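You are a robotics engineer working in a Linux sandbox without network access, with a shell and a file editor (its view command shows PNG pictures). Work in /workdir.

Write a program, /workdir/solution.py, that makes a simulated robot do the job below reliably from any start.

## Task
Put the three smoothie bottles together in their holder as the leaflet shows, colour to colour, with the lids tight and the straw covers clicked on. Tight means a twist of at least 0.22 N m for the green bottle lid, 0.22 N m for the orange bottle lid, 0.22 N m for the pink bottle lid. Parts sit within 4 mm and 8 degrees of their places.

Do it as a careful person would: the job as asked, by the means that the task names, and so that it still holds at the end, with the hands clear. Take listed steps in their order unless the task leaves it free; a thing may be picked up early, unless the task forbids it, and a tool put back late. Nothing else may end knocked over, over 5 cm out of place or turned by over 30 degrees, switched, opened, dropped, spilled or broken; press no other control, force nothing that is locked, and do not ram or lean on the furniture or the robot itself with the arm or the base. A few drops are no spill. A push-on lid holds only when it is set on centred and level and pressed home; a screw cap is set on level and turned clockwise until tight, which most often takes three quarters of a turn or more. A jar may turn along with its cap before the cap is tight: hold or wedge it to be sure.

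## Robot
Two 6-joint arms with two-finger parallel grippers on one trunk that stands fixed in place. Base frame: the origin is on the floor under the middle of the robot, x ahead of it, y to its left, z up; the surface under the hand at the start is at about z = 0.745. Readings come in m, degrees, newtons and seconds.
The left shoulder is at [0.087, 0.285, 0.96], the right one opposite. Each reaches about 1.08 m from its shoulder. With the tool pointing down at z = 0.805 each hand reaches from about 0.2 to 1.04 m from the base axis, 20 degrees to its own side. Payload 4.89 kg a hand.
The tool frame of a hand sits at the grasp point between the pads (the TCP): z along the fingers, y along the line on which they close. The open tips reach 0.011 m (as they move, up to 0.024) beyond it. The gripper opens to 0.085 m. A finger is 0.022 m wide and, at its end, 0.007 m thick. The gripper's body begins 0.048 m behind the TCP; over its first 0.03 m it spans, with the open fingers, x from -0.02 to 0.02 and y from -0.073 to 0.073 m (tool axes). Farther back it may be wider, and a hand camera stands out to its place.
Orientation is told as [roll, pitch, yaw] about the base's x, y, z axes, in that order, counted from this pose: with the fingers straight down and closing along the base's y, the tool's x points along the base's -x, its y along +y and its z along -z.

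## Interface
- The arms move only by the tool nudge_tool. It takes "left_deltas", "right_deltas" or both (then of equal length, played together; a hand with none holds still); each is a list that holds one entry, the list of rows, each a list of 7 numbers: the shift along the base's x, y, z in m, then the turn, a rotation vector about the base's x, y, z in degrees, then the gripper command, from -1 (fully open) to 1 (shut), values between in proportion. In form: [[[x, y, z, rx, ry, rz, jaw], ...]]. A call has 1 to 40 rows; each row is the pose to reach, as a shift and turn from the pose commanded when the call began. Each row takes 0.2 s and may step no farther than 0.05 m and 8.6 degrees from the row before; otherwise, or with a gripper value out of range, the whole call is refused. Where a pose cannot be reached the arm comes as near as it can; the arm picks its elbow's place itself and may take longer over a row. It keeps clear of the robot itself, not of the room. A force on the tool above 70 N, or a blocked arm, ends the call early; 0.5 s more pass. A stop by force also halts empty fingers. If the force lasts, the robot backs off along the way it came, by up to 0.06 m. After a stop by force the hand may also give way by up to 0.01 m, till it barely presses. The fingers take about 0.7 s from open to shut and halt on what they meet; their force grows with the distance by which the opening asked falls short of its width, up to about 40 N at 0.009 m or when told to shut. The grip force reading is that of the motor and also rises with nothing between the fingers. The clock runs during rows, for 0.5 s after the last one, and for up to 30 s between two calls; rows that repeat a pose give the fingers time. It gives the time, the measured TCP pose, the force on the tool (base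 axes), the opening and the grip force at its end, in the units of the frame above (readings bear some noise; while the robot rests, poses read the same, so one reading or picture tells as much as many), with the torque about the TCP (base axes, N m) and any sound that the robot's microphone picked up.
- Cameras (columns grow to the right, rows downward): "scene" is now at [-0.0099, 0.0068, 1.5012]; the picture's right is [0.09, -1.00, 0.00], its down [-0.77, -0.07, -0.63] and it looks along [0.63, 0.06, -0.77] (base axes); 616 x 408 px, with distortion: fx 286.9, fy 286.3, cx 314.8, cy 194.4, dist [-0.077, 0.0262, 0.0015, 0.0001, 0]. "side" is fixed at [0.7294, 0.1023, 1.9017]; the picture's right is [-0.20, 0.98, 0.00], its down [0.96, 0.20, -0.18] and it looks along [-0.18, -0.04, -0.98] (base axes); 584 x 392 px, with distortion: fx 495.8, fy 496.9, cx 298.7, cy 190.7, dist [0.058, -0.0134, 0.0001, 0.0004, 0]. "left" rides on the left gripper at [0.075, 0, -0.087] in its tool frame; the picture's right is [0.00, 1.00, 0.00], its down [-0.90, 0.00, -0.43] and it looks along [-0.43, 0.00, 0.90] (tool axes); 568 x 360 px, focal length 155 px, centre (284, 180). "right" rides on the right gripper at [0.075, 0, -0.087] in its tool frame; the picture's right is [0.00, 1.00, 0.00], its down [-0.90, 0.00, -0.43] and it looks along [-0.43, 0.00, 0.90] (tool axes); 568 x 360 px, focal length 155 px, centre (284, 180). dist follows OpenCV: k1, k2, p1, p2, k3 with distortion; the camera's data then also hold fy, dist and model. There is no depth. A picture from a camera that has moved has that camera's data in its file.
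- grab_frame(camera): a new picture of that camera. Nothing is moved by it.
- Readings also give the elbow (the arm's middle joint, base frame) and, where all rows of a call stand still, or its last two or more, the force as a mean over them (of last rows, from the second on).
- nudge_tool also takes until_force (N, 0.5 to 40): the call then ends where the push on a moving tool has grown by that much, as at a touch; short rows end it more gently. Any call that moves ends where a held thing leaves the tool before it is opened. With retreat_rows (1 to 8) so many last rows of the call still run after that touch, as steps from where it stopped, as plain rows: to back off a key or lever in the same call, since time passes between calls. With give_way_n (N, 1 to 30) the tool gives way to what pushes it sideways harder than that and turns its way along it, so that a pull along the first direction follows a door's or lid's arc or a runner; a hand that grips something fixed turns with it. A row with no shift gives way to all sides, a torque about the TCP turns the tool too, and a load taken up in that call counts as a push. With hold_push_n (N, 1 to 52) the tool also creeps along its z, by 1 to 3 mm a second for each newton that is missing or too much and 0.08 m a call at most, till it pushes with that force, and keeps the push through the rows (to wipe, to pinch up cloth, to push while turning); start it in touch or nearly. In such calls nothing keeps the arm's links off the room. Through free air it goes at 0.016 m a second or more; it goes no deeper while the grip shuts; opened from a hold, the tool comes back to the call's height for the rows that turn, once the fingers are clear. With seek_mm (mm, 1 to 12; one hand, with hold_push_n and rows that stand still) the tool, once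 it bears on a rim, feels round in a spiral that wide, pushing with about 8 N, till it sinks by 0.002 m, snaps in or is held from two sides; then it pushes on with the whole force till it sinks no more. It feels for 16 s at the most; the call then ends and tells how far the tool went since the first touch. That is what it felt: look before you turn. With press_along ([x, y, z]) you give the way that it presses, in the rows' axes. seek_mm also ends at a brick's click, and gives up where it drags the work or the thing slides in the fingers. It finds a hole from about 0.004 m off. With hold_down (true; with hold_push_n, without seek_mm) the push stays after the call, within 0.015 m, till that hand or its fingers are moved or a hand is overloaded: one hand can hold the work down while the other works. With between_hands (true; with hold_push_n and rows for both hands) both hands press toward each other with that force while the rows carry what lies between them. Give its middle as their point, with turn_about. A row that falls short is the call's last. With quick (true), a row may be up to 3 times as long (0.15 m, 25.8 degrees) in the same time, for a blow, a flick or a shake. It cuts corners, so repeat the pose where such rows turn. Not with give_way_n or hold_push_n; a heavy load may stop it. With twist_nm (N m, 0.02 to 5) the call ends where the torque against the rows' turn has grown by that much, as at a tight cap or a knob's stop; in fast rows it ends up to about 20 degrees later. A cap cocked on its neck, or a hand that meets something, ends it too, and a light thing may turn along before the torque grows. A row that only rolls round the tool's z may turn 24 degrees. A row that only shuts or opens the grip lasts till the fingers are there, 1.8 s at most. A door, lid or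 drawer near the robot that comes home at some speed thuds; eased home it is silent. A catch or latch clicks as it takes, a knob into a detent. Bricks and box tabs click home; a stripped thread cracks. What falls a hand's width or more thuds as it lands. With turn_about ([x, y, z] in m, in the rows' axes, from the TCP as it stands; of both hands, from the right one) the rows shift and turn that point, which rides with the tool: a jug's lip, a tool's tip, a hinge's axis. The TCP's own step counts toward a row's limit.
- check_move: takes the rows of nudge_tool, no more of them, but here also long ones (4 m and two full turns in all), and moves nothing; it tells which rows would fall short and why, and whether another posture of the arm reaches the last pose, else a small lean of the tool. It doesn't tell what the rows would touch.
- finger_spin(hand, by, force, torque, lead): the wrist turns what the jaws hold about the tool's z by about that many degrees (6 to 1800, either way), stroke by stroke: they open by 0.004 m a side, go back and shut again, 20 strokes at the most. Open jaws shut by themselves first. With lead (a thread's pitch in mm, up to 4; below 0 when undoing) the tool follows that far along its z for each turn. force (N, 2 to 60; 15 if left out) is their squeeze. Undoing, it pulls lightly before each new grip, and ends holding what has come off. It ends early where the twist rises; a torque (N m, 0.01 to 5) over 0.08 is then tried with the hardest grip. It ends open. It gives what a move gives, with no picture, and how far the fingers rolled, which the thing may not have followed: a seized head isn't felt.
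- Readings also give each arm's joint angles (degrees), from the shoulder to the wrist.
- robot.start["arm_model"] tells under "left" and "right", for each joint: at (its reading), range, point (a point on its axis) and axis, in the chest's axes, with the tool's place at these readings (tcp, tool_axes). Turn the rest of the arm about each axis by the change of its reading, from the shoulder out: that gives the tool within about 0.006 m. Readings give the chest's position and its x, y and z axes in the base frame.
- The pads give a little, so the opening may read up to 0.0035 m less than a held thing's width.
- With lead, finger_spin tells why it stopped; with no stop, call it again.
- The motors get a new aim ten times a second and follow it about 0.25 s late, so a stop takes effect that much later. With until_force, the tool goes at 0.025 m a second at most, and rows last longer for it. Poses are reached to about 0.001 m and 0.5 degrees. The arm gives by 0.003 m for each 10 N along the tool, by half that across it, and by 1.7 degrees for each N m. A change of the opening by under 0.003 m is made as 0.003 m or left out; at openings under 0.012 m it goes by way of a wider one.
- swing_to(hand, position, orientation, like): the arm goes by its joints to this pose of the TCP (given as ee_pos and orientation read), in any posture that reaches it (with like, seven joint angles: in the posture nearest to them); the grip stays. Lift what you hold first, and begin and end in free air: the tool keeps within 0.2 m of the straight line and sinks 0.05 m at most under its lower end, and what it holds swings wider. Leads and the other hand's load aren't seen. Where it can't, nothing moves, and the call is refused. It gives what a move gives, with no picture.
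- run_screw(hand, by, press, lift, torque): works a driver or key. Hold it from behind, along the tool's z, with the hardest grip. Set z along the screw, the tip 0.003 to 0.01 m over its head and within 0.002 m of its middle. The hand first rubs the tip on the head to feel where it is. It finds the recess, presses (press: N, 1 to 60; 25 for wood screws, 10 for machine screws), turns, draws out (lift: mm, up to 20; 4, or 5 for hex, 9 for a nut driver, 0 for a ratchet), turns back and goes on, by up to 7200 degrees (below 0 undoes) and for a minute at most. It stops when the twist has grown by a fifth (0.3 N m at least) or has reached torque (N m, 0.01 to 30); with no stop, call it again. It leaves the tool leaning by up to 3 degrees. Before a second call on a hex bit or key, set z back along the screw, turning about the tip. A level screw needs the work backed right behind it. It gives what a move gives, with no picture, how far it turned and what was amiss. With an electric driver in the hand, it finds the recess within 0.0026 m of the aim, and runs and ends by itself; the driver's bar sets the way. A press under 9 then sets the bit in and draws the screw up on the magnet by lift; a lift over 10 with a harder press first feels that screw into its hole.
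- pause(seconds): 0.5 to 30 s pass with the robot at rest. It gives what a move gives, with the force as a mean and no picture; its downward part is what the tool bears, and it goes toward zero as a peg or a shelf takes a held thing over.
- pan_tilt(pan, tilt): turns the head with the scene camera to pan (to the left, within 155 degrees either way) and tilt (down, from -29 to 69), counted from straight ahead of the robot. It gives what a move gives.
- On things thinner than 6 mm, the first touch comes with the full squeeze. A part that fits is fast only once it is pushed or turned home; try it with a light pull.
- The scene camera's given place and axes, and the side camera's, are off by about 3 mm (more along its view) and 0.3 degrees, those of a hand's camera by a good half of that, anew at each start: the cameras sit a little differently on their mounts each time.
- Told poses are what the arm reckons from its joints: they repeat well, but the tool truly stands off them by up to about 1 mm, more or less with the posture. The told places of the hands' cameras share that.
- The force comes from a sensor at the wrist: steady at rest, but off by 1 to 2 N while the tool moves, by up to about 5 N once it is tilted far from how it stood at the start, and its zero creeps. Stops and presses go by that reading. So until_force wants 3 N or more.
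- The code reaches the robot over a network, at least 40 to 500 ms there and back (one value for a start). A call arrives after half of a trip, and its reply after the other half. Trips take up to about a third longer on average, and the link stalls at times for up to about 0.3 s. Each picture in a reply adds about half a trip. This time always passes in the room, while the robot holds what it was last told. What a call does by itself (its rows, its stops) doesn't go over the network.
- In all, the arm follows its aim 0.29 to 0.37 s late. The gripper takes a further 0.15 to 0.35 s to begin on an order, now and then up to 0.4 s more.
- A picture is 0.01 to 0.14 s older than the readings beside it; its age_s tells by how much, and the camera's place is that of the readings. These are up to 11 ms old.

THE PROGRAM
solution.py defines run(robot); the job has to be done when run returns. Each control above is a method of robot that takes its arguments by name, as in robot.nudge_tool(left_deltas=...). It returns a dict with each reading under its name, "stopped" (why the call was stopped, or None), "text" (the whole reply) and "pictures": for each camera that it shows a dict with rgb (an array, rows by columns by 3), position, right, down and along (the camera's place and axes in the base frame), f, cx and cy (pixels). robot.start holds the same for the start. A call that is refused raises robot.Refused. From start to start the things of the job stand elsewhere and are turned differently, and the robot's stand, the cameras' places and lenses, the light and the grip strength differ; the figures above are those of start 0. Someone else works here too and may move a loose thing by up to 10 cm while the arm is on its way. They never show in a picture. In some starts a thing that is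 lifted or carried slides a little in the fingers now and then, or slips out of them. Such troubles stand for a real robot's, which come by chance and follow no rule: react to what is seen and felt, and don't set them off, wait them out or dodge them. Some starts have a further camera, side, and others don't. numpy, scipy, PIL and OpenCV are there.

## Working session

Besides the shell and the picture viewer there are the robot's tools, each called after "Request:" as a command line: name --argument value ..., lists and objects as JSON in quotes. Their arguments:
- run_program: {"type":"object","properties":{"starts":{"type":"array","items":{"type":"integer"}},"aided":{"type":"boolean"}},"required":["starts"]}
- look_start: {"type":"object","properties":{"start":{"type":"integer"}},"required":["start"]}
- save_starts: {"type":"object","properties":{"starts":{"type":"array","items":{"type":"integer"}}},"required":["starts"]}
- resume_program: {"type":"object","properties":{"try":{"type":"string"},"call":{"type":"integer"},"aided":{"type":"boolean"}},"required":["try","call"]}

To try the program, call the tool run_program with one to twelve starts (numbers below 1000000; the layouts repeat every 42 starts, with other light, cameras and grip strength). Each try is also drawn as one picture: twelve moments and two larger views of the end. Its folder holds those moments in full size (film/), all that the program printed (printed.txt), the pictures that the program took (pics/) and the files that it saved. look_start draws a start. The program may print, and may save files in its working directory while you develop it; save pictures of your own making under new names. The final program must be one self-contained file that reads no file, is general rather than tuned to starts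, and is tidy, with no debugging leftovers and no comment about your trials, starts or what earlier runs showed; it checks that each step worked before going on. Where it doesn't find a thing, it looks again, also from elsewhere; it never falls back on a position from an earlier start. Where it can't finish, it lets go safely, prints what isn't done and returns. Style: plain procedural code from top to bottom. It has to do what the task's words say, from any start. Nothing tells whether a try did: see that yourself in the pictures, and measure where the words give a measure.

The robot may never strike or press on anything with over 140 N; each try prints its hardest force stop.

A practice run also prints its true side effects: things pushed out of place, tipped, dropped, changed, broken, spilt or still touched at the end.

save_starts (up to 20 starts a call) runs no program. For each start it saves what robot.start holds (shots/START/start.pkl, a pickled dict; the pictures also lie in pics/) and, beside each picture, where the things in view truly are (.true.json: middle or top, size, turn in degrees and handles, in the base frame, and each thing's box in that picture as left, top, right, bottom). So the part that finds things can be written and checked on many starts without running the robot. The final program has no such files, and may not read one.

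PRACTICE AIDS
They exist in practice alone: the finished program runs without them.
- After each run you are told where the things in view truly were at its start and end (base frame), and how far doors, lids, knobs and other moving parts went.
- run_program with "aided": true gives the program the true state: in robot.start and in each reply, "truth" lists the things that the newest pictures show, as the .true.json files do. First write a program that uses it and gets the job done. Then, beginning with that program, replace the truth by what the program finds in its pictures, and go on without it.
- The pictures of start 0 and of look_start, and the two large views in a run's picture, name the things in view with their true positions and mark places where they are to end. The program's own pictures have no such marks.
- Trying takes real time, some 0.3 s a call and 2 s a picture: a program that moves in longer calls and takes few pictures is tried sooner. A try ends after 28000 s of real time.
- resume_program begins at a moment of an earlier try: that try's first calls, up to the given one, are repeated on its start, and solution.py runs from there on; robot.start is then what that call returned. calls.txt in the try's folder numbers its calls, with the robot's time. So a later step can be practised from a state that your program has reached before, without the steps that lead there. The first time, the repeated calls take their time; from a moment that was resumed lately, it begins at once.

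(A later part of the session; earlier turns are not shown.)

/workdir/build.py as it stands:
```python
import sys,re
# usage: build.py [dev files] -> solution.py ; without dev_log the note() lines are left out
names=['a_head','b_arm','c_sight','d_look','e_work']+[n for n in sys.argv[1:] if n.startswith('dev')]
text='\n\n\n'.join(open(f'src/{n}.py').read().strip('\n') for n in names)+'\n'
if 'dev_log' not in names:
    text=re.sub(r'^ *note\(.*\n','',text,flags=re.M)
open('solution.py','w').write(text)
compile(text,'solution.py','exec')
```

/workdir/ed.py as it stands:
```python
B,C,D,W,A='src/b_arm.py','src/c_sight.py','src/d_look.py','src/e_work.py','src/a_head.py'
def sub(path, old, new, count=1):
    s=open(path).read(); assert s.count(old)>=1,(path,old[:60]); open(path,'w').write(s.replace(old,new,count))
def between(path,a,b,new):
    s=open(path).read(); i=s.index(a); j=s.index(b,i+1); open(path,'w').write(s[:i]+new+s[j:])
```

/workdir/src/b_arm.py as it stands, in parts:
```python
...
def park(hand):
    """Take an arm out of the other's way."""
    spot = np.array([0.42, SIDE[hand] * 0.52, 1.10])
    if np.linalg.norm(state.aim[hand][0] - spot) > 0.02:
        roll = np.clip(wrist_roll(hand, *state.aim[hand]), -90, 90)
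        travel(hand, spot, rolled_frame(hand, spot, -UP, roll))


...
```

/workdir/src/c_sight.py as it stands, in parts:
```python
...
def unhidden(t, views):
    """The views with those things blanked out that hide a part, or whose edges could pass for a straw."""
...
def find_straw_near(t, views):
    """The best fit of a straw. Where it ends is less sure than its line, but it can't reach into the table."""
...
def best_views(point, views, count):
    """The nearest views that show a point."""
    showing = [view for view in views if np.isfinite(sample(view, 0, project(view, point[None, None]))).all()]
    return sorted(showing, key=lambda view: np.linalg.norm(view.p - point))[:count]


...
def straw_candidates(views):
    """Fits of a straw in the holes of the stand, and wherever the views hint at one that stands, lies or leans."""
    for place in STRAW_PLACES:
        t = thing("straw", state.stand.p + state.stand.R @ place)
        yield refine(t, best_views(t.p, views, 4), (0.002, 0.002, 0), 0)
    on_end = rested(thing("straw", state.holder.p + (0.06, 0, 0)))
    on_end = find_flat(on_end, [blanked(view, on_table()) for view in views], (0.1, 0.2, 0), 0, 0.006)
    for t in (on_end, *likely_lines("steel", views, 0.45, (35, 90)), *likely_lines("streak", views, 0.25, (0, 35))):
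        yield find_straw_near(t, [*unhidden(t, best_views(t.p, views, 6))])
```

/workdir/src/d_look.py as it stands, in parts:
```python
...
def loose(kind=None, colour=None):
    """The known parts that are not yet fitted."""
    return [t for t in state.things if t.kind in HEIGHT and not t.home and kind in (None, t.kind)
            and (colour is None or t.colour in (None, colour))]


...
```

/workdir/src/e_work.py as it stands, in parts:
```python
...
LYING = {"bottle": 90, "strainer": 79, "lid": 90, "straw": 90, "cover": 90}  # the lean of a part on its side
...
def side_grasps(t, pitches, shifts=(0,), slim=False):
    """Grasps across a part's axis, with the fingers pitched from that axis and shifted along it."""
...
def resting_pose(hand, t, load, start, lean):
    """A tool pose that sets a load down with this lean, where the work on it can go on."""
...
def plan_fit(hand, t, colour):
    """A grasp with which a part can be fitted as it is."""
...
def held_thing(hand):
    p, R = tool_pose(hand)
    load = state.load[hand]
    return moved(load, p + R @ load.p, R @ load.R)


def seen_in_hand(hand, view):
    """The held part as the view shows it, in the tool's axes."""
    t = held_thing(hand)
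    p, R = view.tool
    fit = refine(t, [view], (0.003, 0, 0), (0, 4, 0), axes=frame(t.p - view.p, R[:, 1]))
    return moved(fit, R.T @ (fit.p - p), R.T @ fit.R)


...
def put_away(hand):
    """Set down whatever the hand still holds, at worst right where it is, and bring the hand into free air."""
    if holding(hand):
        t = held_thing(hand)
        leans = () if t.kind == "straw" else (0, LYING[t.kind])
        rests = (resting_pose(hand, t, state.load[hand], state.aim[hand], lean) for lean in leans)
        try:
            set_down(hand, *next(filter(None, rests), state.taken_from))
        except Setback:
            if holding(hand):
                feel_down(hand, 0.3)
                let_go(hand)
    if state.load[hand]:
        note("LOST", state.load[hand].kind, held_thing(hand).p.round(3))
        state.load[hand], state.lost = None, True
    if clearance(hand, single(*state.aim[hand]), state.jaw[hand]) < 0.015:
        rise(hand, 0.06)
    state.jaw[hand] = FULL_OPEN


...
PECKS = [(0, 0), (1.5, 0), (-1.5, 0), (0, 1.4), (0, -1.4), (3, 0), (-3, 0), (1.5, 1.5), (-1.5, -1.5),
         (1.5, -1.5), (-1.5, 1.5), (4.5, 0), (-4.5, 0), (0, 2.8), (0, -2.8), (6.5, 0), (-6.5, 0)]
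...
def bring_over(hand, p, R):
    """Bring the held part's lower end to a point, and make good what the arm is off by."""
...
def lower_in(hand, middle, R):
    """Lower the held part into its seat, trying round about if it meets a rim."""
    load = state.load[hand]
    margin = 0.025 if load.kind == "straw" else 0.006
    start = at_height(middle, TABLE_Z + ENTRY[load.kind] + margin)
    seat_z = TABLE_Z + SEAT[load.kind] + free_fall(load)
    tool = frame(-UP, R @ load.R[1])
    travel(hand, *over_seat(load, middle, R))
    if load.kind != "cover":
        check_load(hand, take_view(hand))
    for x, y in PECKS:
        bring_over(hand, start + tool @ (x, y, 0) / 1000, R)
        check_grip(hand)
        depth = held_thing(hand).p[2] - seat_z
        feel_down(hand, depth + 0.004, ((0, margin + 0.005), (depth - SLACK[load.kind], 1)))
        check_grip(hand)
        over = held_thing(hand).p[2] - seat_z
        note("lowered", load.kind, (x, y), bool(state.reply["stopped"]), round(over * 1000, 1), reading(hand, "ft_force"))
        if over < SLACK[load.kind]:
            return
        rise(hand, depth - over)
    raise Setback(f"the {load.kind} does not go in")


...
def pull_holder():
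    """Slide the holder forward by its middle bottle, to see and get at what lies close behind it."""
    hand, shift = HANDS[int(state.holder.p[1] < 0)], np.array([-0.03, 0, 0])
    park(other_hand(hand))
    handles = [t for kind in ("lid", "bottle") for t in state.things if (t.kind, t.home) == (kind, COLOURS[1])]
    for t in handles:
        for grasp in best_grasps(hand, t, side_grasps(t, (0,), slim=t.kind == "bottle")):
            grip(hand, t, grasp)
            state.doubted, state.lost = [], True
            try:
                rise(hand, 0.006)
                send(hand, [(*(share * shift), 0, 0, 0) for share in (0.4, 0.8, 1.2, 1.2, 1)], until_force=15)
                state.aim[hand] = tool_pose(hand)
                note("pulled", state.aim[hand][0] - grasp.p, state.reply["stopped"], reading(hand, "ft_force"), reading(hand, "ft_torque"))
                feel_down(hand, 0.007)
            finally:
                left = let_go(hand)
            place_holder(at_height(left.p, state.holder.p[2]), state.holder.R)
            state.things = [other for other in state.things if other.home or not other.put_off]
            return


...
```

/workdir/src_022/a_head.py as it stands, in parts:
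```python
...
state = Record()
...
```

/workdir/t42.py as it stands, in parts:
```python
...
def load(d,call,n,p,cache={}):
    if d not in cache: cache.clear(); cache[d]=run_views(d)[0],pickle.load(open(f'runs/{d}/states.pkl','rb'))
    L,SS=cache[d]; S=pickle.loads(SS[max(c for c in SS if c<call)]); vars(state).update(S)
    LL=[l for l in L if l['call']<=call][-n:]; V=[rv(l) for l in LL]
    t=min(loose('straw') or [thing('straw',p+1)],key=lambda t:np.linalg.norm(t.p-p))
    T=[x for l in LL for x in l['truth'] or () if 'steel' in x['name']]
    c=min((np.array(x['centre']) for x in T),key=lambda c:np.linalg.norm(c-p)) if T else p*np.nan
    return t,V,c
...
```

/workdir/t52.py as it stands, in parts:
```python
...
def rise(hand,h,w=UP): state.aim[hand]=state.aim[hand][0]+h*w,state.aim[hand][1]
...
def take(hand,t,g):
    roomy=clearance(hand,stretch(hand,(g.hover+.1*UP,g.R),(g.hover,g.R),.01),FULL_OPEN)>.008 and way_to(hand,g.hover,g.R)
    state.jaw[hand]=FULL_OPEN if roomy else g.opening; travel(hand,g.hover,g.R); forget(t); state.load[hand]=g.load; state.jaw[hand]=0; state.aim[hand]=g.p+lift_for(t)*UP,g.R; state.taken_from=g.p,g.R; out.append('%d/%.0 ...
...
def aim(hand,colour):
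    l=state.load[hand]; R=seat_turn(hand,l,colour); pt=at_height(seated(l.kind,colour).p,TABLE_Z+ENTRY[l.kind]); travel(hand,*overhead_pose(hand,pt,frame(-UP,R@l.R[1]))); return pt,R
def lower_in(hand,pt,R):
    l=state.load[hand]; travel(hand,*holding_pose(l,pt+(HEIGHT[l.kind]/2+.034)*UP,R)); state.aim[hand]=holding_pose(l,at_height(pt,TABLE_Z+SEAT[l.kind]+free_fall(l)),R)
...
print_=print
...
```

```bash
cd /workdir && cat > /tmp/e4.py <<'EOF'
exec(open('/workdir/ed.py').read())
sub(C,'''        yield find_straw_near(t, [*unhidden(t, best_views(t.p, views, 6))])''','''        fit = find_straw_near(t, [*unhidden(t, best_views(t.p, views, 6))])
        if fit.merit > 50:
            yield fit''')
sub(W,'''    margin = 0.025 if load.kind == "straw" else 0.006
''','''    margin, spread = (0.025, 2) if load.kind == "straw" else (0.006, 1)
''')
sub(W,'''    for x, y in PECKS:
        bring_over(hand, start + tool @ (x, y, 0) / 1000, R)
''','''    pecks = list(PECKS)
    while pecks:
        x, y = pecks.pop(0)
        bring_over(hand, start + tool @ (spread * x, y, 0) / 1000, R)
''')
sub(W,'''            return
        rise(hand, depth - over)
''','''            return
        if load.kind == "straw" and depth - over > margin + 0.007:  # beside the spout: the hole is the other way
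            pecks = [peck for peck in pecks if peck[0] * x < 0]
        rise(hand, depth - over)
''')
sub(W,'''leans = () if t.kind == "straw" else (0, LYING[t.kind])''','''leans = (LYING[t.kind],) if t.kind == "straw" else (0, LYING[t.kind])''')
sub(W,'''        for grasp in best_grasps(hand, t, side_grasps(t, (0,), slim=t.kind == "bottle")):
''','''        grasps = side_grasps(t, (0,), (-0.005,)) if t.kind == "lid" else side_grasps(t, (0,), slim=True)
        for grasp in best_grasps(hand, t, (grasp for grasp in grasps if abs(grasp.R[0, 1]) > 0.95)):
''')
sub(W,'''    """Slide the holder forward by its middle bottle, to see and get at what lies close behind it."""
''','''    """Slide the holder forward by its middle bottle, to see and get at what lies close behind it.

    The fingers close along the pull, so that the bottle can't swing between them and tip the holder.
    """
''')
EOF
python /tmp/e4.py && python build.py dev_release dev_pull dev_log && awk 'length>120' src/[a-e]_*.py | grep -v "note(" ; cat > t60.py <<'EOF'
# offline: pull grasp availability and put_away planning for an upright straw, from saved states
exec(open('t52.py').read().split("for a in sys.argv[1:]:")[0])
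import glob
def send(hand,rows,**k): state.aim[hand]=state.aim[hand][0]+rows[-1][:3],state.aim[hand][1]
def feel_down(*a): pass
for f in sorted(glob.glob('runs/026*/log.txt')):
    d=f.split('/')[1]; SS=pickle.load(open(f'runs/{d}/states.pkl','rb'))
    for key in ('> advance straw green','> advance cover'):
        c=[int(l.split()[0]) for l in open(f) if key in l][0]; vars(state).update(pickle.loads(SS[c])); out=[]; state.reply={'stopped':None,'t':0}
        h0=state.holder.p.copy()
        try: pull_holder()
        except Setback as e: out.append(str(e))
        print_(d,key,out,((state.holder.p-h0)*1000).round())
vars(state).update(pickle.loads(SS[[int(l.split()[0]) for l in open(f) if '> advance straw green' in l][0]]))
t=loose('straw')[0]; g=plan_fit('left',t,'green'); take('left',t,g); t0=time.time(); print_(resting_pose('left',held_thing('left'),g.load,state.aim['left'],90),time.time()-t0)
EOF
python t60.py
```

```text
026_start136 > advance straw green ['PULL'] [-30.   0.   0.]
026_start136 > advance cover ['PULL'] [-30.   0.   0.]
026_start139 > advance straw green ['PULL'] [-30.   0.   0.]
026_start139 > advance cover ['PULL'] [-30.   0.   0.]
026_start140 > advance straw green ['PULL'] [-30.   0.   0.]
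026_start140 > advance cover ['PULL'] [-30.   0.   0.]
026_start144 > advance straw green ['PULL'] [-30.   0.   0.]
026_start144 > advance cover ['PULL'] [-30.   0.   0.]
026_start145 > advance straw green ['PULL'] [-30.   0.   0.]
026_start145 > advance cover ['the left arm has no free way'] [0. 0. 0.]
026_start146 > advance straw green ['PULL'] [-30.   0.   0.]
026_start146 > advance cover ['PULL'] [-30.   0.   0.]
026_start147 > advance straw green ['PULL'] [-30.   0.   0.]
026_start147 > advance cover ['PULL'] [-30.   0.   0.]
026_start148 > advance straw green ['PULL'] [-30.   0.   0.]
026_start148 > advance cover ['PULL'] [-30.   0.   0.]
026_start149 > advance straw green ['PULL'] [-30.   0.   0.]
026_start149 > advance cover ['PULL'] [-30.   0.   0.]
026_start150 > advance straw green ['PULL'] [-30.   0.   0.]
026_start150 > advance cover ['PULL'] [-30.   0.   0.]
026_start151 > advance straw green ['PULL'] [-30.   0.   0.]
026_start151 > advance cover ['PULL'] [-30.   0.   0.]
026_start152 > advance straw green ['PULL'] [-30.   0.   0.]
026_start152 > advance cover ['PULL'] [-30.   0.   0.]Traceback (most recent call last):
  File "/workdir/t60.py", line 15, in <module>
    t=loose('straw')[0]; g=plan_fit('left',t,'green'); take('left',t,g); t0=time.time(); print_(resting_pose('left',held_thing('left'),g.load,state.aim['left'],90),time.time()-t0)
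                                                       ~~~~^^^^^^^^^^^^
  File "<string>", line 16, in take
AttributeError: 'NoneType' object has no attribute 'hover'
```

```bash
cd /workdir && sed -i "s/^t=loose('straw')\[0\];/park('right'); t=loose('straw')[0];/; s/^for f in sorted(glob.glob('runs\/026\*\/log.txt')):/for f in sorted(glob.glob('runs\/026*\/log.txt'))[-1:]:/" t60.py && python t60.py; python t39.py 1 12 flat 2>&1 | tail -13
```

```text
026_start152 > advance straw green ['PULL'] [-30.   0.   0.]
026_start152 > advance cover ['PULL'] [-30.   0.   0.]
(array([0.6757888 , 0.13007713, 0.923     ]), array([[-0.9961947 ,  0.08715574,  0.        ],
       [ 0.08715574,  0.9961947 ,  0.        ],
       [ 0.        ,  0.        , -1.        ]])) 0.024465560913085938
RF True [0.56 0.02] straw [ 0.165 -0.098  0.761] 90 163 orange ['90/89', '60/32'] 2s
RF True [0.56 0.02] straw [ 0.15  -0.11   0.761] 90 175 green ['89/89', '59/24'] 2s
12 12
```

```bash
cd /workdir && cat > /tmp/e5.py <<'EOF'
exec(open('/workdir/ed.py').read())
sub(W,'''        t = held_thing(hand)
        leans = (LYING[t.kind],) if t.kind == "straw" else (0, LYING[t.kind])
        rests = (resting_pose(hand, t, state.load[hand], state.aim[hand], lean) for lean in leans)
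''','''        t, load = held_thing(hand), state.load[hand]
        leans = (0, LYING[t.kind])
        if t.kind == "straw":
            leans = leans[1:] if abs(load.R[2, 2]) < 0.9 else ()
        rests = (resting_pose(hand, t, load, state.aim[hand], lean) for lean in leans)
''')
EOF
python /tmp/e5.py && cat > t61.py <<'EOF'
exec(open('t52.py').read().split("for a in sys.argv[1:]:")[0])
SS=pickle.load(open('runs/026_start145/states.pkl','rb')); vars(state).update(pickle.loads(SS[604])); out=[]; state.reply={'stopped':None,'t':0}
park('right'); t=loose('straw')[0]; g=plan_fit('left',t,'pink'); take('left',t,g); m,R=aim('left','pink'); lower_in('left',m,R); rise('left',.13)
r=resting_pose('left',held_thing('left'),g.load,state.aim['left'],90); print_(r, (r[1]@g.load.R)[:,2], r[0]+r[1]@g.load.p)
EOF
python t61.py; python build.py dev_release dev_pull dev_log
```

```text
(array([ 0.46811873, -0.26496374,  0.78628461]), array([[ 8.64096339e-01,  6.67084933e-02,  4.98886254e-01],
       [ 5.77712498e-02, -9.97772508e-01,  3.33542467e-02],
       [ 5.00000000e-01,  1.03881958e-16, -8.66025404e-01]])) [-9.97772508e-01 -6.67084933e-02  4.69852025e-16] [ 0.5264622  -0.26106304  0.761     ]
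```

```bash
cd /workdir && ls && wc -l src/*.py solution.py
```

```text
base0.py
build.py
col.py
ds.py
ed.py
lg.py
mkresume.py
mont.py
pics
rect.py
runs
shots
solution.py
solution_015.py
solution_018.py
solution_022.py
src
src_011
src_012
src_015
src_017
src_018
src_022
start0
sv.py
t1.py
t10.py
t11.py
t12.py
t13.py
t14.py
t15.py
t16.py
t17.py
t18.py
t19.py
t2.py
t20.py
t21.py
t22.py
t23.py
t24.py
t25.py
t26.py
t27.py
t28.py
t29.py
t3.py
t30.py
t31.py
t32.py
t33.py
t34.py
t35.py
t36.py
t37.py
t38.py
t39.py
t4.py
t40.py
t41.py
t42.py
t43.py
t44.py
t45.py
t46.py
t47.py
t48.py
t49.py
t5.py
t50.py
t51.py
t52.py
t53.py
t54.py
t55.py
t56.py
t57.py
t58.py
t59.py
t6.py
t60.py
t61.py
t6d.py
t7.py
t8.py
t9.py
t_ik.py
tab.py
v
   158 src/a_head.py
   300 src/b_arm.py
   381 src/c_sight.py
   276 src/d_look.py
    70 src/dev_collect.py
    31 src/dev_log.py
     8 src/dev_pull.py
    22 src/dev_reach.py
    16 src/dev_release.py
     8 src/dev_resume.py
    21 src/dev_straws.py
     1 src/dev_x.py
   788 src/e_work.py
  1970 solution.py
  4050 total
```

```bash
cd /workdir && cat src/a_head.py src/b_arm.py
```

```text
"""Put three smoothie bottles together in their holder, in the leaflet's order.

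Bottles, strainers, lids, straws, covers. Each part is found with the hand cameras
by fitting its shape to several pictures, is stood up first if it lies, and is then
taken from above and fitted. Every step is checked by touch and by sight.
Lengths are in metres and angles in degrees, unless a comment says otherwise.
"""
import re
from functools import lru_cache
from itertools import islice, product
from types import SimpleNamespace as Record

import cv2
import numpy as np
from scipy import ndimage
from scipy.spatial.transform import Rotation

HANDS = ("left", "right")
COLOURS = ("green", "orange", "pink")
KINDS = ("bottle", "strainer", "lid", "straw", "cover")
PAINTED = ("bottle", "lid", "cover")
UP = np.array([0.0, 0.0, 1.0])
TOOL_DOWN = np.diag([-1.0, 1.0, -1.0])
FULL_OPEN = 0.085
TABLE_Z = 0.745

# Each kind of thing as rounded boxes about its middle, in mm:
# middle x, y, z, half size x, y, z, and the radius of the upright edges.
SOLIDS = {
    "bottle": [(0, 0, -12, 27, 27, 50, 8), (0, 0, 50, 22, 22, 12, 22)],
    "strainer": [(0, 0, -4, 17, 17, 11, 17), (0, 0, 11, 21, 21, 4, 21)],
    "lid": [(0, 0, -5.75, 26, 26, 12.25, 26), (0, 0, 12, 9, 9, 6, 9)],
    "straw": [(0, 0, 0, 4, 4, 84, 4)],
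    "cover": [(0, 0, 0, 13.5, 13.5, 22, 13.5)],
    "holder": [(0, 0, 0, 39, 124, 25, 0), (0, 0, 20, 31, 160, 8, 15)],
    "stand": [(0, 0, 0, 21, 83, 22.5, 0)],
    "board": [(0, 0, 0, 160, 380, 6, 0)],
    "leaflet": [(0, 0, z, 96 * (0.59 - z / 265), 210, 22, 0) for z in range(-110, 111, 44)],
    "wall": [(0, 0, 0, 1500, 50, 1500, 0)],
    "robot": [(20, 0, 780, 150, 560, 30, 0), (0, 0, 1150, 130, 130, 370, 130)],
}
HEIGHT = {"bottle": 0.124, "strainer": 0.030, "lid": 0.036, "straw": 0.168, "cover": 0.044}
WIDTH = {"bottle": 0.054, "strainer": 0.042, "lid": 0.052, "straw": 0.008, "cover": 0.027}
POCKETS = dict(zip(COLOURS, np.array([(0, 0.085, 0), (0, 0, 0), (0, -0.085, 0)])))
# How high over the table the middle of each part is when it is home, and the faces that it is aimed at.
SEAT = {"bottle": 0.079, "strainer": 0.134, "lid": 0.1475, "straw": 0.105, "cover": 0.176,
        "holder": 0.037, "pocket": 0.062, "neck": 0.141, "flange": 0.149, "straw end": 0.177}
STRAW_PLACES = np.array([(0, y, 0.0615) for y in (0.055, 0, -0.055)])
CAMERA = np.array([0.075, 0.0, -0.087])

# The arms: first pivot, link lengths and the wrist's offset from the arm's plane.
PIVOT = {"left": np.array([0.06, 0.42, 0.96]), "right": np.array([0.06, -0.42, 0.96])}
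SIDE = {"left": 1, "right": -1}
UPPER_ARM, FOREARM, WRIST_OFFSET, WRIST_LINK, TOOL_LENGTH = 0.425, 0.392, 0.134, 0.100, 0.242

RANDOM = np.random.default_rng(0)

state = Record()


class Setback(Exception):
    """A step did not work out."""


# ---------------------------------------------------------------- geometry

def unit(v):
    return v / np.maximum(np.linalg.norm(v, axis=-1, keepdims=True), 1e-12)


def turn(axis, angle):
    return Rotation.from_rotvec(np.asarray(axis, float) * angle, degrees=True).as_matrix()


def turn_vector(R):
    return Rotation.from_matrix(R).as_rotvec(degrees=True)


def angle_between(a, b):
    return float(np.degrees(np.arctan2(np.linalg.norm(np.cross(a, b)), a @ b)))


def level(angle):
    """The level direction with this heading."""
    return np.array([np.cos(np.radians(angle)), np.sin(np.radians(angle)), 0.0])


def heading(v):
    return float(np.degrees(np.arctan2(v[1], v[0])))


def frame(z, y):
    """Axes with the given z and with y as near as can be to the given one."""
    z = unit(z)
    x = unit(np.cross(y, z))
    return np.column_stack([x, np.cross(z, x), z])


def tool_down(yaw):
    return turn(UP, yaw) @ TOOL_DOWN


def at_height(p, z):
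    return np.array([p[0], p[1], z])


def thing(kind, p, R=np.eye(3), colour=None):
    """A thing at a pose. A part that has been fitted gets the colour of its pocket as its home."""
    boxes = np.array(SOLIDS.get(kind, ())) / 1000
    return Record(kind=kind, colour=colour, p=np.array(p, float), R=R, boxes=boxes, home=None, put_off=0)


def moved(t, p, R):
    return Record(**{**vars(t), "p": p, "R": R})


def tilt(t):
    return angle_between(t.R[:, 2], UP)


def distance_to(t, points):
    """Signed distance of points from the surface of a thing."""
    local = (points - t.p) @ t.R
    nearest = np.inf
    for box in t.boxes:
        q = np.abs(local - box[:3]) - box[3:6]
        x, y, z = q[..., 0] + box[6], q[..., 1] + box[6], q[..., 2]
        r = np.hypot(np.maximum(x, 0), np.maximum(y, 0)) + np.minimum(np.maximum(x, y), 0) - box[6]
        d = np.hypot(np.maximum(r, 0), np.maximum(z, 0)) + np.minimum(np.maximum(r, z), 0)
        nearest = np.minimum(nearest, d)
    return nearest


def surface_points(t):
    """Points on the upright faces of a part, in its own axes."""
    points = []
    for box in t.boxes:
        ring = cross_section(box[3], box[6], 16)
        for z in np.linspace(-box[5], box[5], int(box[5] / 0.006) + 2):
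            points.append(np.column_stack([ring, np.full(len(ring), z)]) + box[:3])
    return np.concatenate(points)


def cross_section(half, corner, count):
    """Points round a square with rounded corners, which is a circle if corner equals half."""
    a = np.arange(count) * 2 * np.pi / count
    ray = np.column_stack([np.cos(a), np.sin(a)])
    big, small = np.abs(ray).max(1), np.abs(ray).min(1)
    flat = half - corner
    along = flat * (big + small)
    on_corner = along + np.sqrt(np.maximum(along ** 2 - 2 * flat ** 2 + corner ** 2, 0))
    return ray * np.where(half * small / big <= flat, half / big, on_corner)[:, None]


def highest_z(t):
    return float((surface_points(t) @ t.R[2]).max() + t.p[2])


# ---------------------------------------------------------------- the arms and the room round them

def tip_reach(opening):
    """How far the finger tips stand beyond the TCP."""
    return np.sqrt(0.057 ** 2 - (opening / 2 - 0.004) ** 2) - 0.033


def block(xs, ys, zs, radius):
    return np.array([(x, y, z, radius) for x in xs for y in ys for z in zs])


def chain(a, b, count, radius):
    """Spheres from a to b; both may hold many points."""
    s = np.linspace(0, 1, count)[:, None]
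    middles = np.asarray(a)[..., None, :] * (1 - s) + np.asarray(b)[..., None, :] * s
    return np.concatenate([middles, np.full(middles.shape[:-1] + (1,), radius)], -1)


def hand_spheres(opening):
    """The gripper with its camera as spheres (x, y, z, radius) in the tool frame."""
    h, tip = opening / 2, tip_reach(opening)
    finger = [block((-0.011, 0, 0.011), (h, h + 0.007), (tip, tip - 0.007), 0),
              block((-0.011, 0, 0.011), (h, h + 0.012), tip - np.array([0.015, 0.025, 0.036]), 0)]
    for x in (-0.006, 0.006):
        finger.append(chain((x, h + 0.018, tip - 0.050), (x, 0.056, tip - 0.100), 5, 0.013))
        finger.append(chain((x, h + 0.011, tip - 0.050), (x, 0.020, -0.085), 4, 0.011))
    finger = np.concatenate(finger)
    return np.concatenate([
        finger, finger * (1, -1, 1, 1),
        block((-0.010, 0.010), (-0.014, 0, 0.014), (-0.059,), 0.011),
        chain((0, 0, -0.105), (0, 0, -0.205), 6, 0.040),
        block((0.055, 0.070, 0.084), (-0.012, 0.012), (-0.087, -0.108), 0.015),
        block((-0.043,), (-0.012, 0.012), (-0.085, -0.100, -0.116), 0.015)])


def wrist_axes(hand, p, z):
    """The wrist's middle, the arm's forward and sideways directions, and the wrist link's."""
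    wrist = p - TOOL_LENGTH * z
    d = wrist - PIVOT[hand]
    span = np.maximum(np.hypot(d[..., 0], d[..., 1]), WRIST_OFFSET)
    a = np.arctan2(d[..., 1], d[..., 0]) + SIDE[hand] * np.arcsin(WRIST_OFFSET / span)
    ahead = np.stack([np.cos(a), np.sin(a), 0 * a], -1)
    across = np.cross(UP, ahead)
    return wrist, ahead, across, unit(np.cross(z, across))


def wrist_roll(hand, p, R):
    """The last joint's angle, counted clockwise as seen from behind the tool."""
    link = wrist_axes(hand, p, R[..., 2])[3]
    return np.degrees(np.arctan2((link * R[..., 1]).sum(-1), -(link * R[..., 0]).sum(-1)))


def rolled_frame(hand, p, z, roll):
    """The tool's axes for a given direction of the fingers and angle of the last joint."""
    link = wrist_axes(hand, p, z)[3]
    a = np.radians(roll)[..., None]
    x = -(link * np.cos(a) + np.cross(z, link) * np.sin(a))
    return np.stack([x, np.cross(z, x), z], -1)


def arm_spheres(hand, p, R):
    """For each tool pose: wrist and forearm as spheres, the rest of the arm, and whether it gets there easily."""
    wrist, ahead, across, link = wrist_axes(hand, p, R[..., 2])
    knuckle = wrist - WRIST_LINK * link
    d = knuckle - PIVOT[hand]
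    out, rise = (d * ahead).sum(-1), d[..., 2]
    cosine = (out ** 2 + rise ** 2 - UPPER_ARM ** 2 - FOREARM ** 2) / (2 * UPPER_ARM * FOREARM)
    bend = np.arccos(np.clip(cosine, -1, 1))
    lean = np.arctan2(out, rise) - np.arctan2(FOREARM * np.sin(bend), UPPER_ARM + FOREARM * np.cos(bend))
    elbow = PIVOT[hand] + UPPER_ARM * (np.sin(lean)[..., None] * ahead + np.cos(lean)[..., None] * UP)
    pivot, outward = PIVOT[hand] + 0 * elbow, SIDE[hand] * across
    flex = np.degrees(lean + bend + np.arctan2(link[..., 2], (link * ahead).sum(-1)))
    easy = ((bend > np.radians(20)) & (bend < np.radians(157)) & (flex > -20) & (flex < 250)
            & (out > 0.07) & (np.abs((R[..., 2] * across).sum(-1)) < 0.9)
            & (np.abs(wrist_roll(hand, p, R)) < 171))
    lower = [chain(wrist, wrist - 0.02 * R[..., 2], 2, 0.055),
             chain(wrist, knuckle - 0.02 * link, 4, 0.055),
             chain(knuckle, knuckle + 0.147 * outward, 4, 0.055),
             chain(knuckle + 0.127 * outward, elbow, 7, 0.058)]
    upper = [chain(pivot - 0.16 * UP, pivot + 0.02 * UP, 5, 0.065),
             chain(pivot, pivot - 0.16 * outward, 4, 0.062),
             chain(pivot - 0.138 * outward, elbow - 0.138 * outward, 11, 0.058)]
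    return np.concatenate(lower, -2), np.concatenate(upper, -2), easy


def sphere_gap(a, b):
    between = np.linalg.norm(a[..., None, :3] - b[..., None, :, :3], axis=-1)
    return (between - a[..., None, 3] - b[..., None, :, 3]).min()


def robot_gap(hand, gripper, lower, upper):
    """How much farther than it has to a moving arm stays from its own shoulder and from the other arm."""
    other = other_hand(hand)
    q, Q = state.aim[other]
    idle = np.concatenate([*arm_spheres(other, q, Q)[:2], chain(q, q - 0.2 * Q[:, 2], 4, 0.1)])
    gap = 0.05
    for spheres, others in ((gripper, upper), (np.concatenate([gripper, lower], 1), idle)):
        if sphere_gap(spheres[:, ::8], others) < 0.25:
            gap = min(gap, sphere_gap(spheres, others) - state.caution)
    return gap


def clearance(hand, path, opening, load=None, skip=()):
    """The least gap between the room and the arm with its load, along a path of tool poses."""
    p, R = path
    lower, upper, easy = arm_spheres(hand, p, R)
    if not easy.all():
        return -1.0
    own = hand_spheres(opening)
    if load is not None:
        points = surface_points(load) @ load.R.T + load.p
        own = np.concatenate([own, np.column_stack([points, np.zeros(len(points))])])
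    placed = np.dstack([own[:, :3] @ R.swapaxes(1, 2) + p[:, None], np.tile(own[:, 3], (len(p), 1))])
    spheres = np.concatenate([placed, lower], 1).reshape(-1, 4)
    middles, radii = spheres[:, :3], spheres[:, 3]
    gap = min(0.05, (middles[:, 2] - radii).min() - TABLE_Z)
    for t in state.things:
        if gap < -0.002:
            return gap
        if any(t is other for other in skip):
            continue
        extent = np.abs(t.R) @ (np.abs(t.boxes[:, :3]) + t.boxes[:, 3:6]).max(0) + gap
        near = middles[:, 2] - radii < t.p[2] + extent[2]
        for axis in (0, 1):
            near &= np.abs(middles[:, axis] - t.p[axis]) - radii < extent[axis]
        if near.any():
            gap = min(gap, (distance_to(t, middles[near]) - radii[near]).min())
    return min(gap, robot_gap(hand, placed[:, own[:, 3] > 0.012], lower, upper))


def single(p, R):
    return p[None], R[None]


def stretch(hand, start, end, step=0.04):
    """Tool poses along a straight line, in steps that one row may take; the start is left out."""
    (p0, R0), (p1, R1) = start, end
    roll0, roll1 = wrist_roll(hand, p0, R0), wrist_roll(hand, p1, R1)
    count = max(1, int(np.ceil(np.linalg.norm(p1 - p0) / step)))
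    while True:
        s = np.linspace(0, 1, count + 1)[:, None]
        p = p0 + s * (p1 - p0)
        R = rolled_frame(hand, p, unit(R0[:, 2] + s * (R1[:, 2] - R0[:, 2])), roll0 + s[:, 0] * (roll1 - roll0))
        widest = np.linalg.norm(turn_vector(R[1:] @ R[:-1].swapaxes(1, 2)), axis=1).max()
        if widest <= 8.0 or count > 200:
            return p[1:], R[1:]
        count = max(count + 1, int(count * widest / 8.0))


def through(hand, poses, step=0.04):
    """The path through several poses, dwelling on each so that no corner is cut."""
    ps, Rs = [], []
    for start, end in zip(poses, poses[1:]):
        if np.linalg.norm(end[0] - start[0]) > 1e-6 or not np.allclose(end[1], start[1]):
            p, R = stretch(hand, start, end, step)
            ps += [p, p[-1:]]
            Rs += [R, R[-1:]]
    return (np.concatenate(ps), np.concatenate(Rs)) if ps else single(*poses[-1])


def route(hand, start, end, opening, load=None, skip=()):
    """Poses that lead from start to end clear of everything: straight, or else up and over."""
    ends = [clearance(hand, single(*pose), opening, load, skip) for pose in (start, end)]
    if ends[1] < 0:
        return None

    def clear(a, b, wanted):
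        return clearance(hand, stretch(hand, a, b, 0.015), opening, load, skip) >= wanted

    ample = 0.018 if load is None else 0.04 if load.kind == "bottle" else 0.028
    if np.linalg.norm(end[0] - start[0]) < 0.25 and clear(start, end, 0.018):
        return [start, end]
    middle = np.array([0.45, (start[0][1] + end[0][1]) / 2, 0])
    inward = unit((PIVOT[hand] - start[0]) * (1, 1, 0))
    for wanted, way_up, detour in product((ample, 0.65 * ample), (UP, UP + 0.7 * inward), (False, True)):
        for z in np.arange(min(start[0][2], end[0][2]), 1.19, 0.025):
            above = [(p + max(z - p[2], 0) * way, R) for (p, R), way in ((start, way_up), (end, UP))]
            if detour:
                roll = (wrist_roll(hand, *start) + wrist_roll(hand, *end)) / 2
                above.insert(1, (at_height(middle, z), rolled_frame(hand, middle, -UP, roll)))
            if (all(clear(a, b, wanted) for a, b in zip(above, above[1:]))
                    and (ends[0] < 0 or clear(start, above[0], min(ends[0], 0.006) - 0.003))
                    and clear(above[-1], end, min(ends[1], 0.006) - 0.003)):
                return [start, *above, end]
    return None


# ---------------------------------------------------------------- moving

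def other_hand(hand):
    return HANDS[1 - HANDS.index(hand)]


def reading(hand, name):
    return state.reply[f"{hand}_{name}"]


def tool_pose(hand):
    R = Rotation.from_euler("xyz", reading(hand, "orientation"), degrees=True).as_matrix()
    return np.array(reading(hand, "ee_pos")), R @ TOOL_DOWN


def send(hand, rows, **options):
    """One call of nudge_tool; rows hold the shift and the turn. Tells whether it was stopped."""
    jaw = float(np.clip(1 - 2 * state.jaw[hand] / FULL_OPEN, -1, 1))
    rows = [[*map(float, row), jaw] for row in rows]
    try:
        state.reply = state.robot.nudge_tool(**{f"{hand}_deltas": [rows]}, **options)
    except state.robot.Refused as refusal:
        raise Setback(f"a move was refused: {refusal}")
    state.clicked |= any(line.startswith("heard") and ("snap" in line or "click" in line)
                         for line in state.reply["text"].splitlines())
    return bool(state.reply["stopped"])


def back_out(hand, p, R):
    """If the arm would not take one of these poses, go some way back from there and be more careful."""
    short = re.search(r"out of reach.*?row (\d+)", state.reply["text"])
    if short:
        q, Q = tool_pose(hand)
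        send(hand, np.column_stack([p - q, turn_vector(R @ Q.T)])[:int(short[1])][::-1][:8])
        state.caution = min(state.caution + 0.01, 0.05)
    state.aim[hand] = tool_pose(hand)


def follow(hand, path, **options):
    """Run along a path of tool poses. Tells whether the arm was stopped on the way."""
    p, R = path
    while len(p):
        p0, R0 = state.aim[hand]
        turns = turn_vector(R @ R0.T)
        steps = np.linalg.norm(np.diff(turns, axis=0), axis=1)
        count = min(40, 1 + int(np.argmax(np.append(steps > 8.5, True))))
        stopped = send(hand, np.column_stack([p - p0, turns])[:count], **options)
        q, Q = tool_pose(hand)
        miss, twist = q - p[count - 1], turn_vector(Q @ R[count - 1].T)
        if stopped:
            state.aim[hand] = q, Q
            return True
        if np.linalg.norm(miss) > 0.004 or np.linalg.norm(twist) > 3:
            back_out(hand, np.concatenate([[p0], p]), np.concatenate([[R0], R]))
            raise Setback(f"the {hand} arm fell short of a pose")
        state.aim[hand] = p[count - 1] + 0.3 * miss, turn(twist, 0.3) @ R[count - 1]
        p, R = p[count:], R[count:]
    return False


def go_straight(hand, p, R=None, step=0.04, **options):
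    end = p, state.aim[hand][1] if R is None else R
    return follow(hand, through(hand, [state.aim[hand], end], step), **options)


def way_to(hand, p, R):
    load = state.load[hand]
    return route(hand, state.aim[hand], (p, R), load.width if load else state.jaw[hand], load)


def travel(hand, p, R):
    """Go to a pose through free air, with whatever the hand holds."""
    poses = way_to(hand, p, R)
    if poses is None:
        raise Setback(f"the {hand} arm has no free way")
    if follow(hand, through(hand, poses)):
        state.lost = True
        raise Setback(f"the {hand} arm was stopped on its way")


def rise(hand, height, way=UP):
    """Go straight up. This also takes out any strain that a touch has left in the arm."""
    steps = np.linspace(0, height, int(height / 0.04) + 2)[1:]
    stopped = send(hand, [(*(step * way), 0, 0, 0) for step in (*steps, height)])
    state.aim[hand] = tool_pose(hand)
    if stopped:
        raise Setback(f"the {hand} hand was stopped while it rose")


def set_jaws(hand, opening):
    state.jaw[hand] = opening
    send(hand, [np.zeros(6)])


def park(hand):
    """Take an arm out of the other's way."""
    spot = np.array([0.42, SIDE[hand] * 0.52, 1.10])
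    if np.linalg.norm(state.aim[hand][0] - spot) > 0.02:
        roll = np.clip(wrist_roll(hand, *state.aim[hand]), -90, 90)
        travel(hand, spot, rolled_frame(hand, spot, -UP, roll))


def wake(robot):
    state.robot, state.reply = robot, robot.start
    state.aim = {hand: tool_pose(hand) for hand in HANDS}
    state.jaw = {hand: FULL_OPEN for hand in HANDS}
    state.load = {hand: None for hand in HANDS}
    state.camera_shift = {hand: np.zeros(3) for hand in HANDS}
    state.table = (0.4, -0.6), (0.9, 0.6)
    state.wood = {hand: np.array([0.35, 0.45]) for hand in HANDS}
    state.things, state.doubted, state.searches, state.strictness = [], [], 0, 1.0
    state.lost = state.clicked = state.pulled = False
    state.caution = 0.025
```

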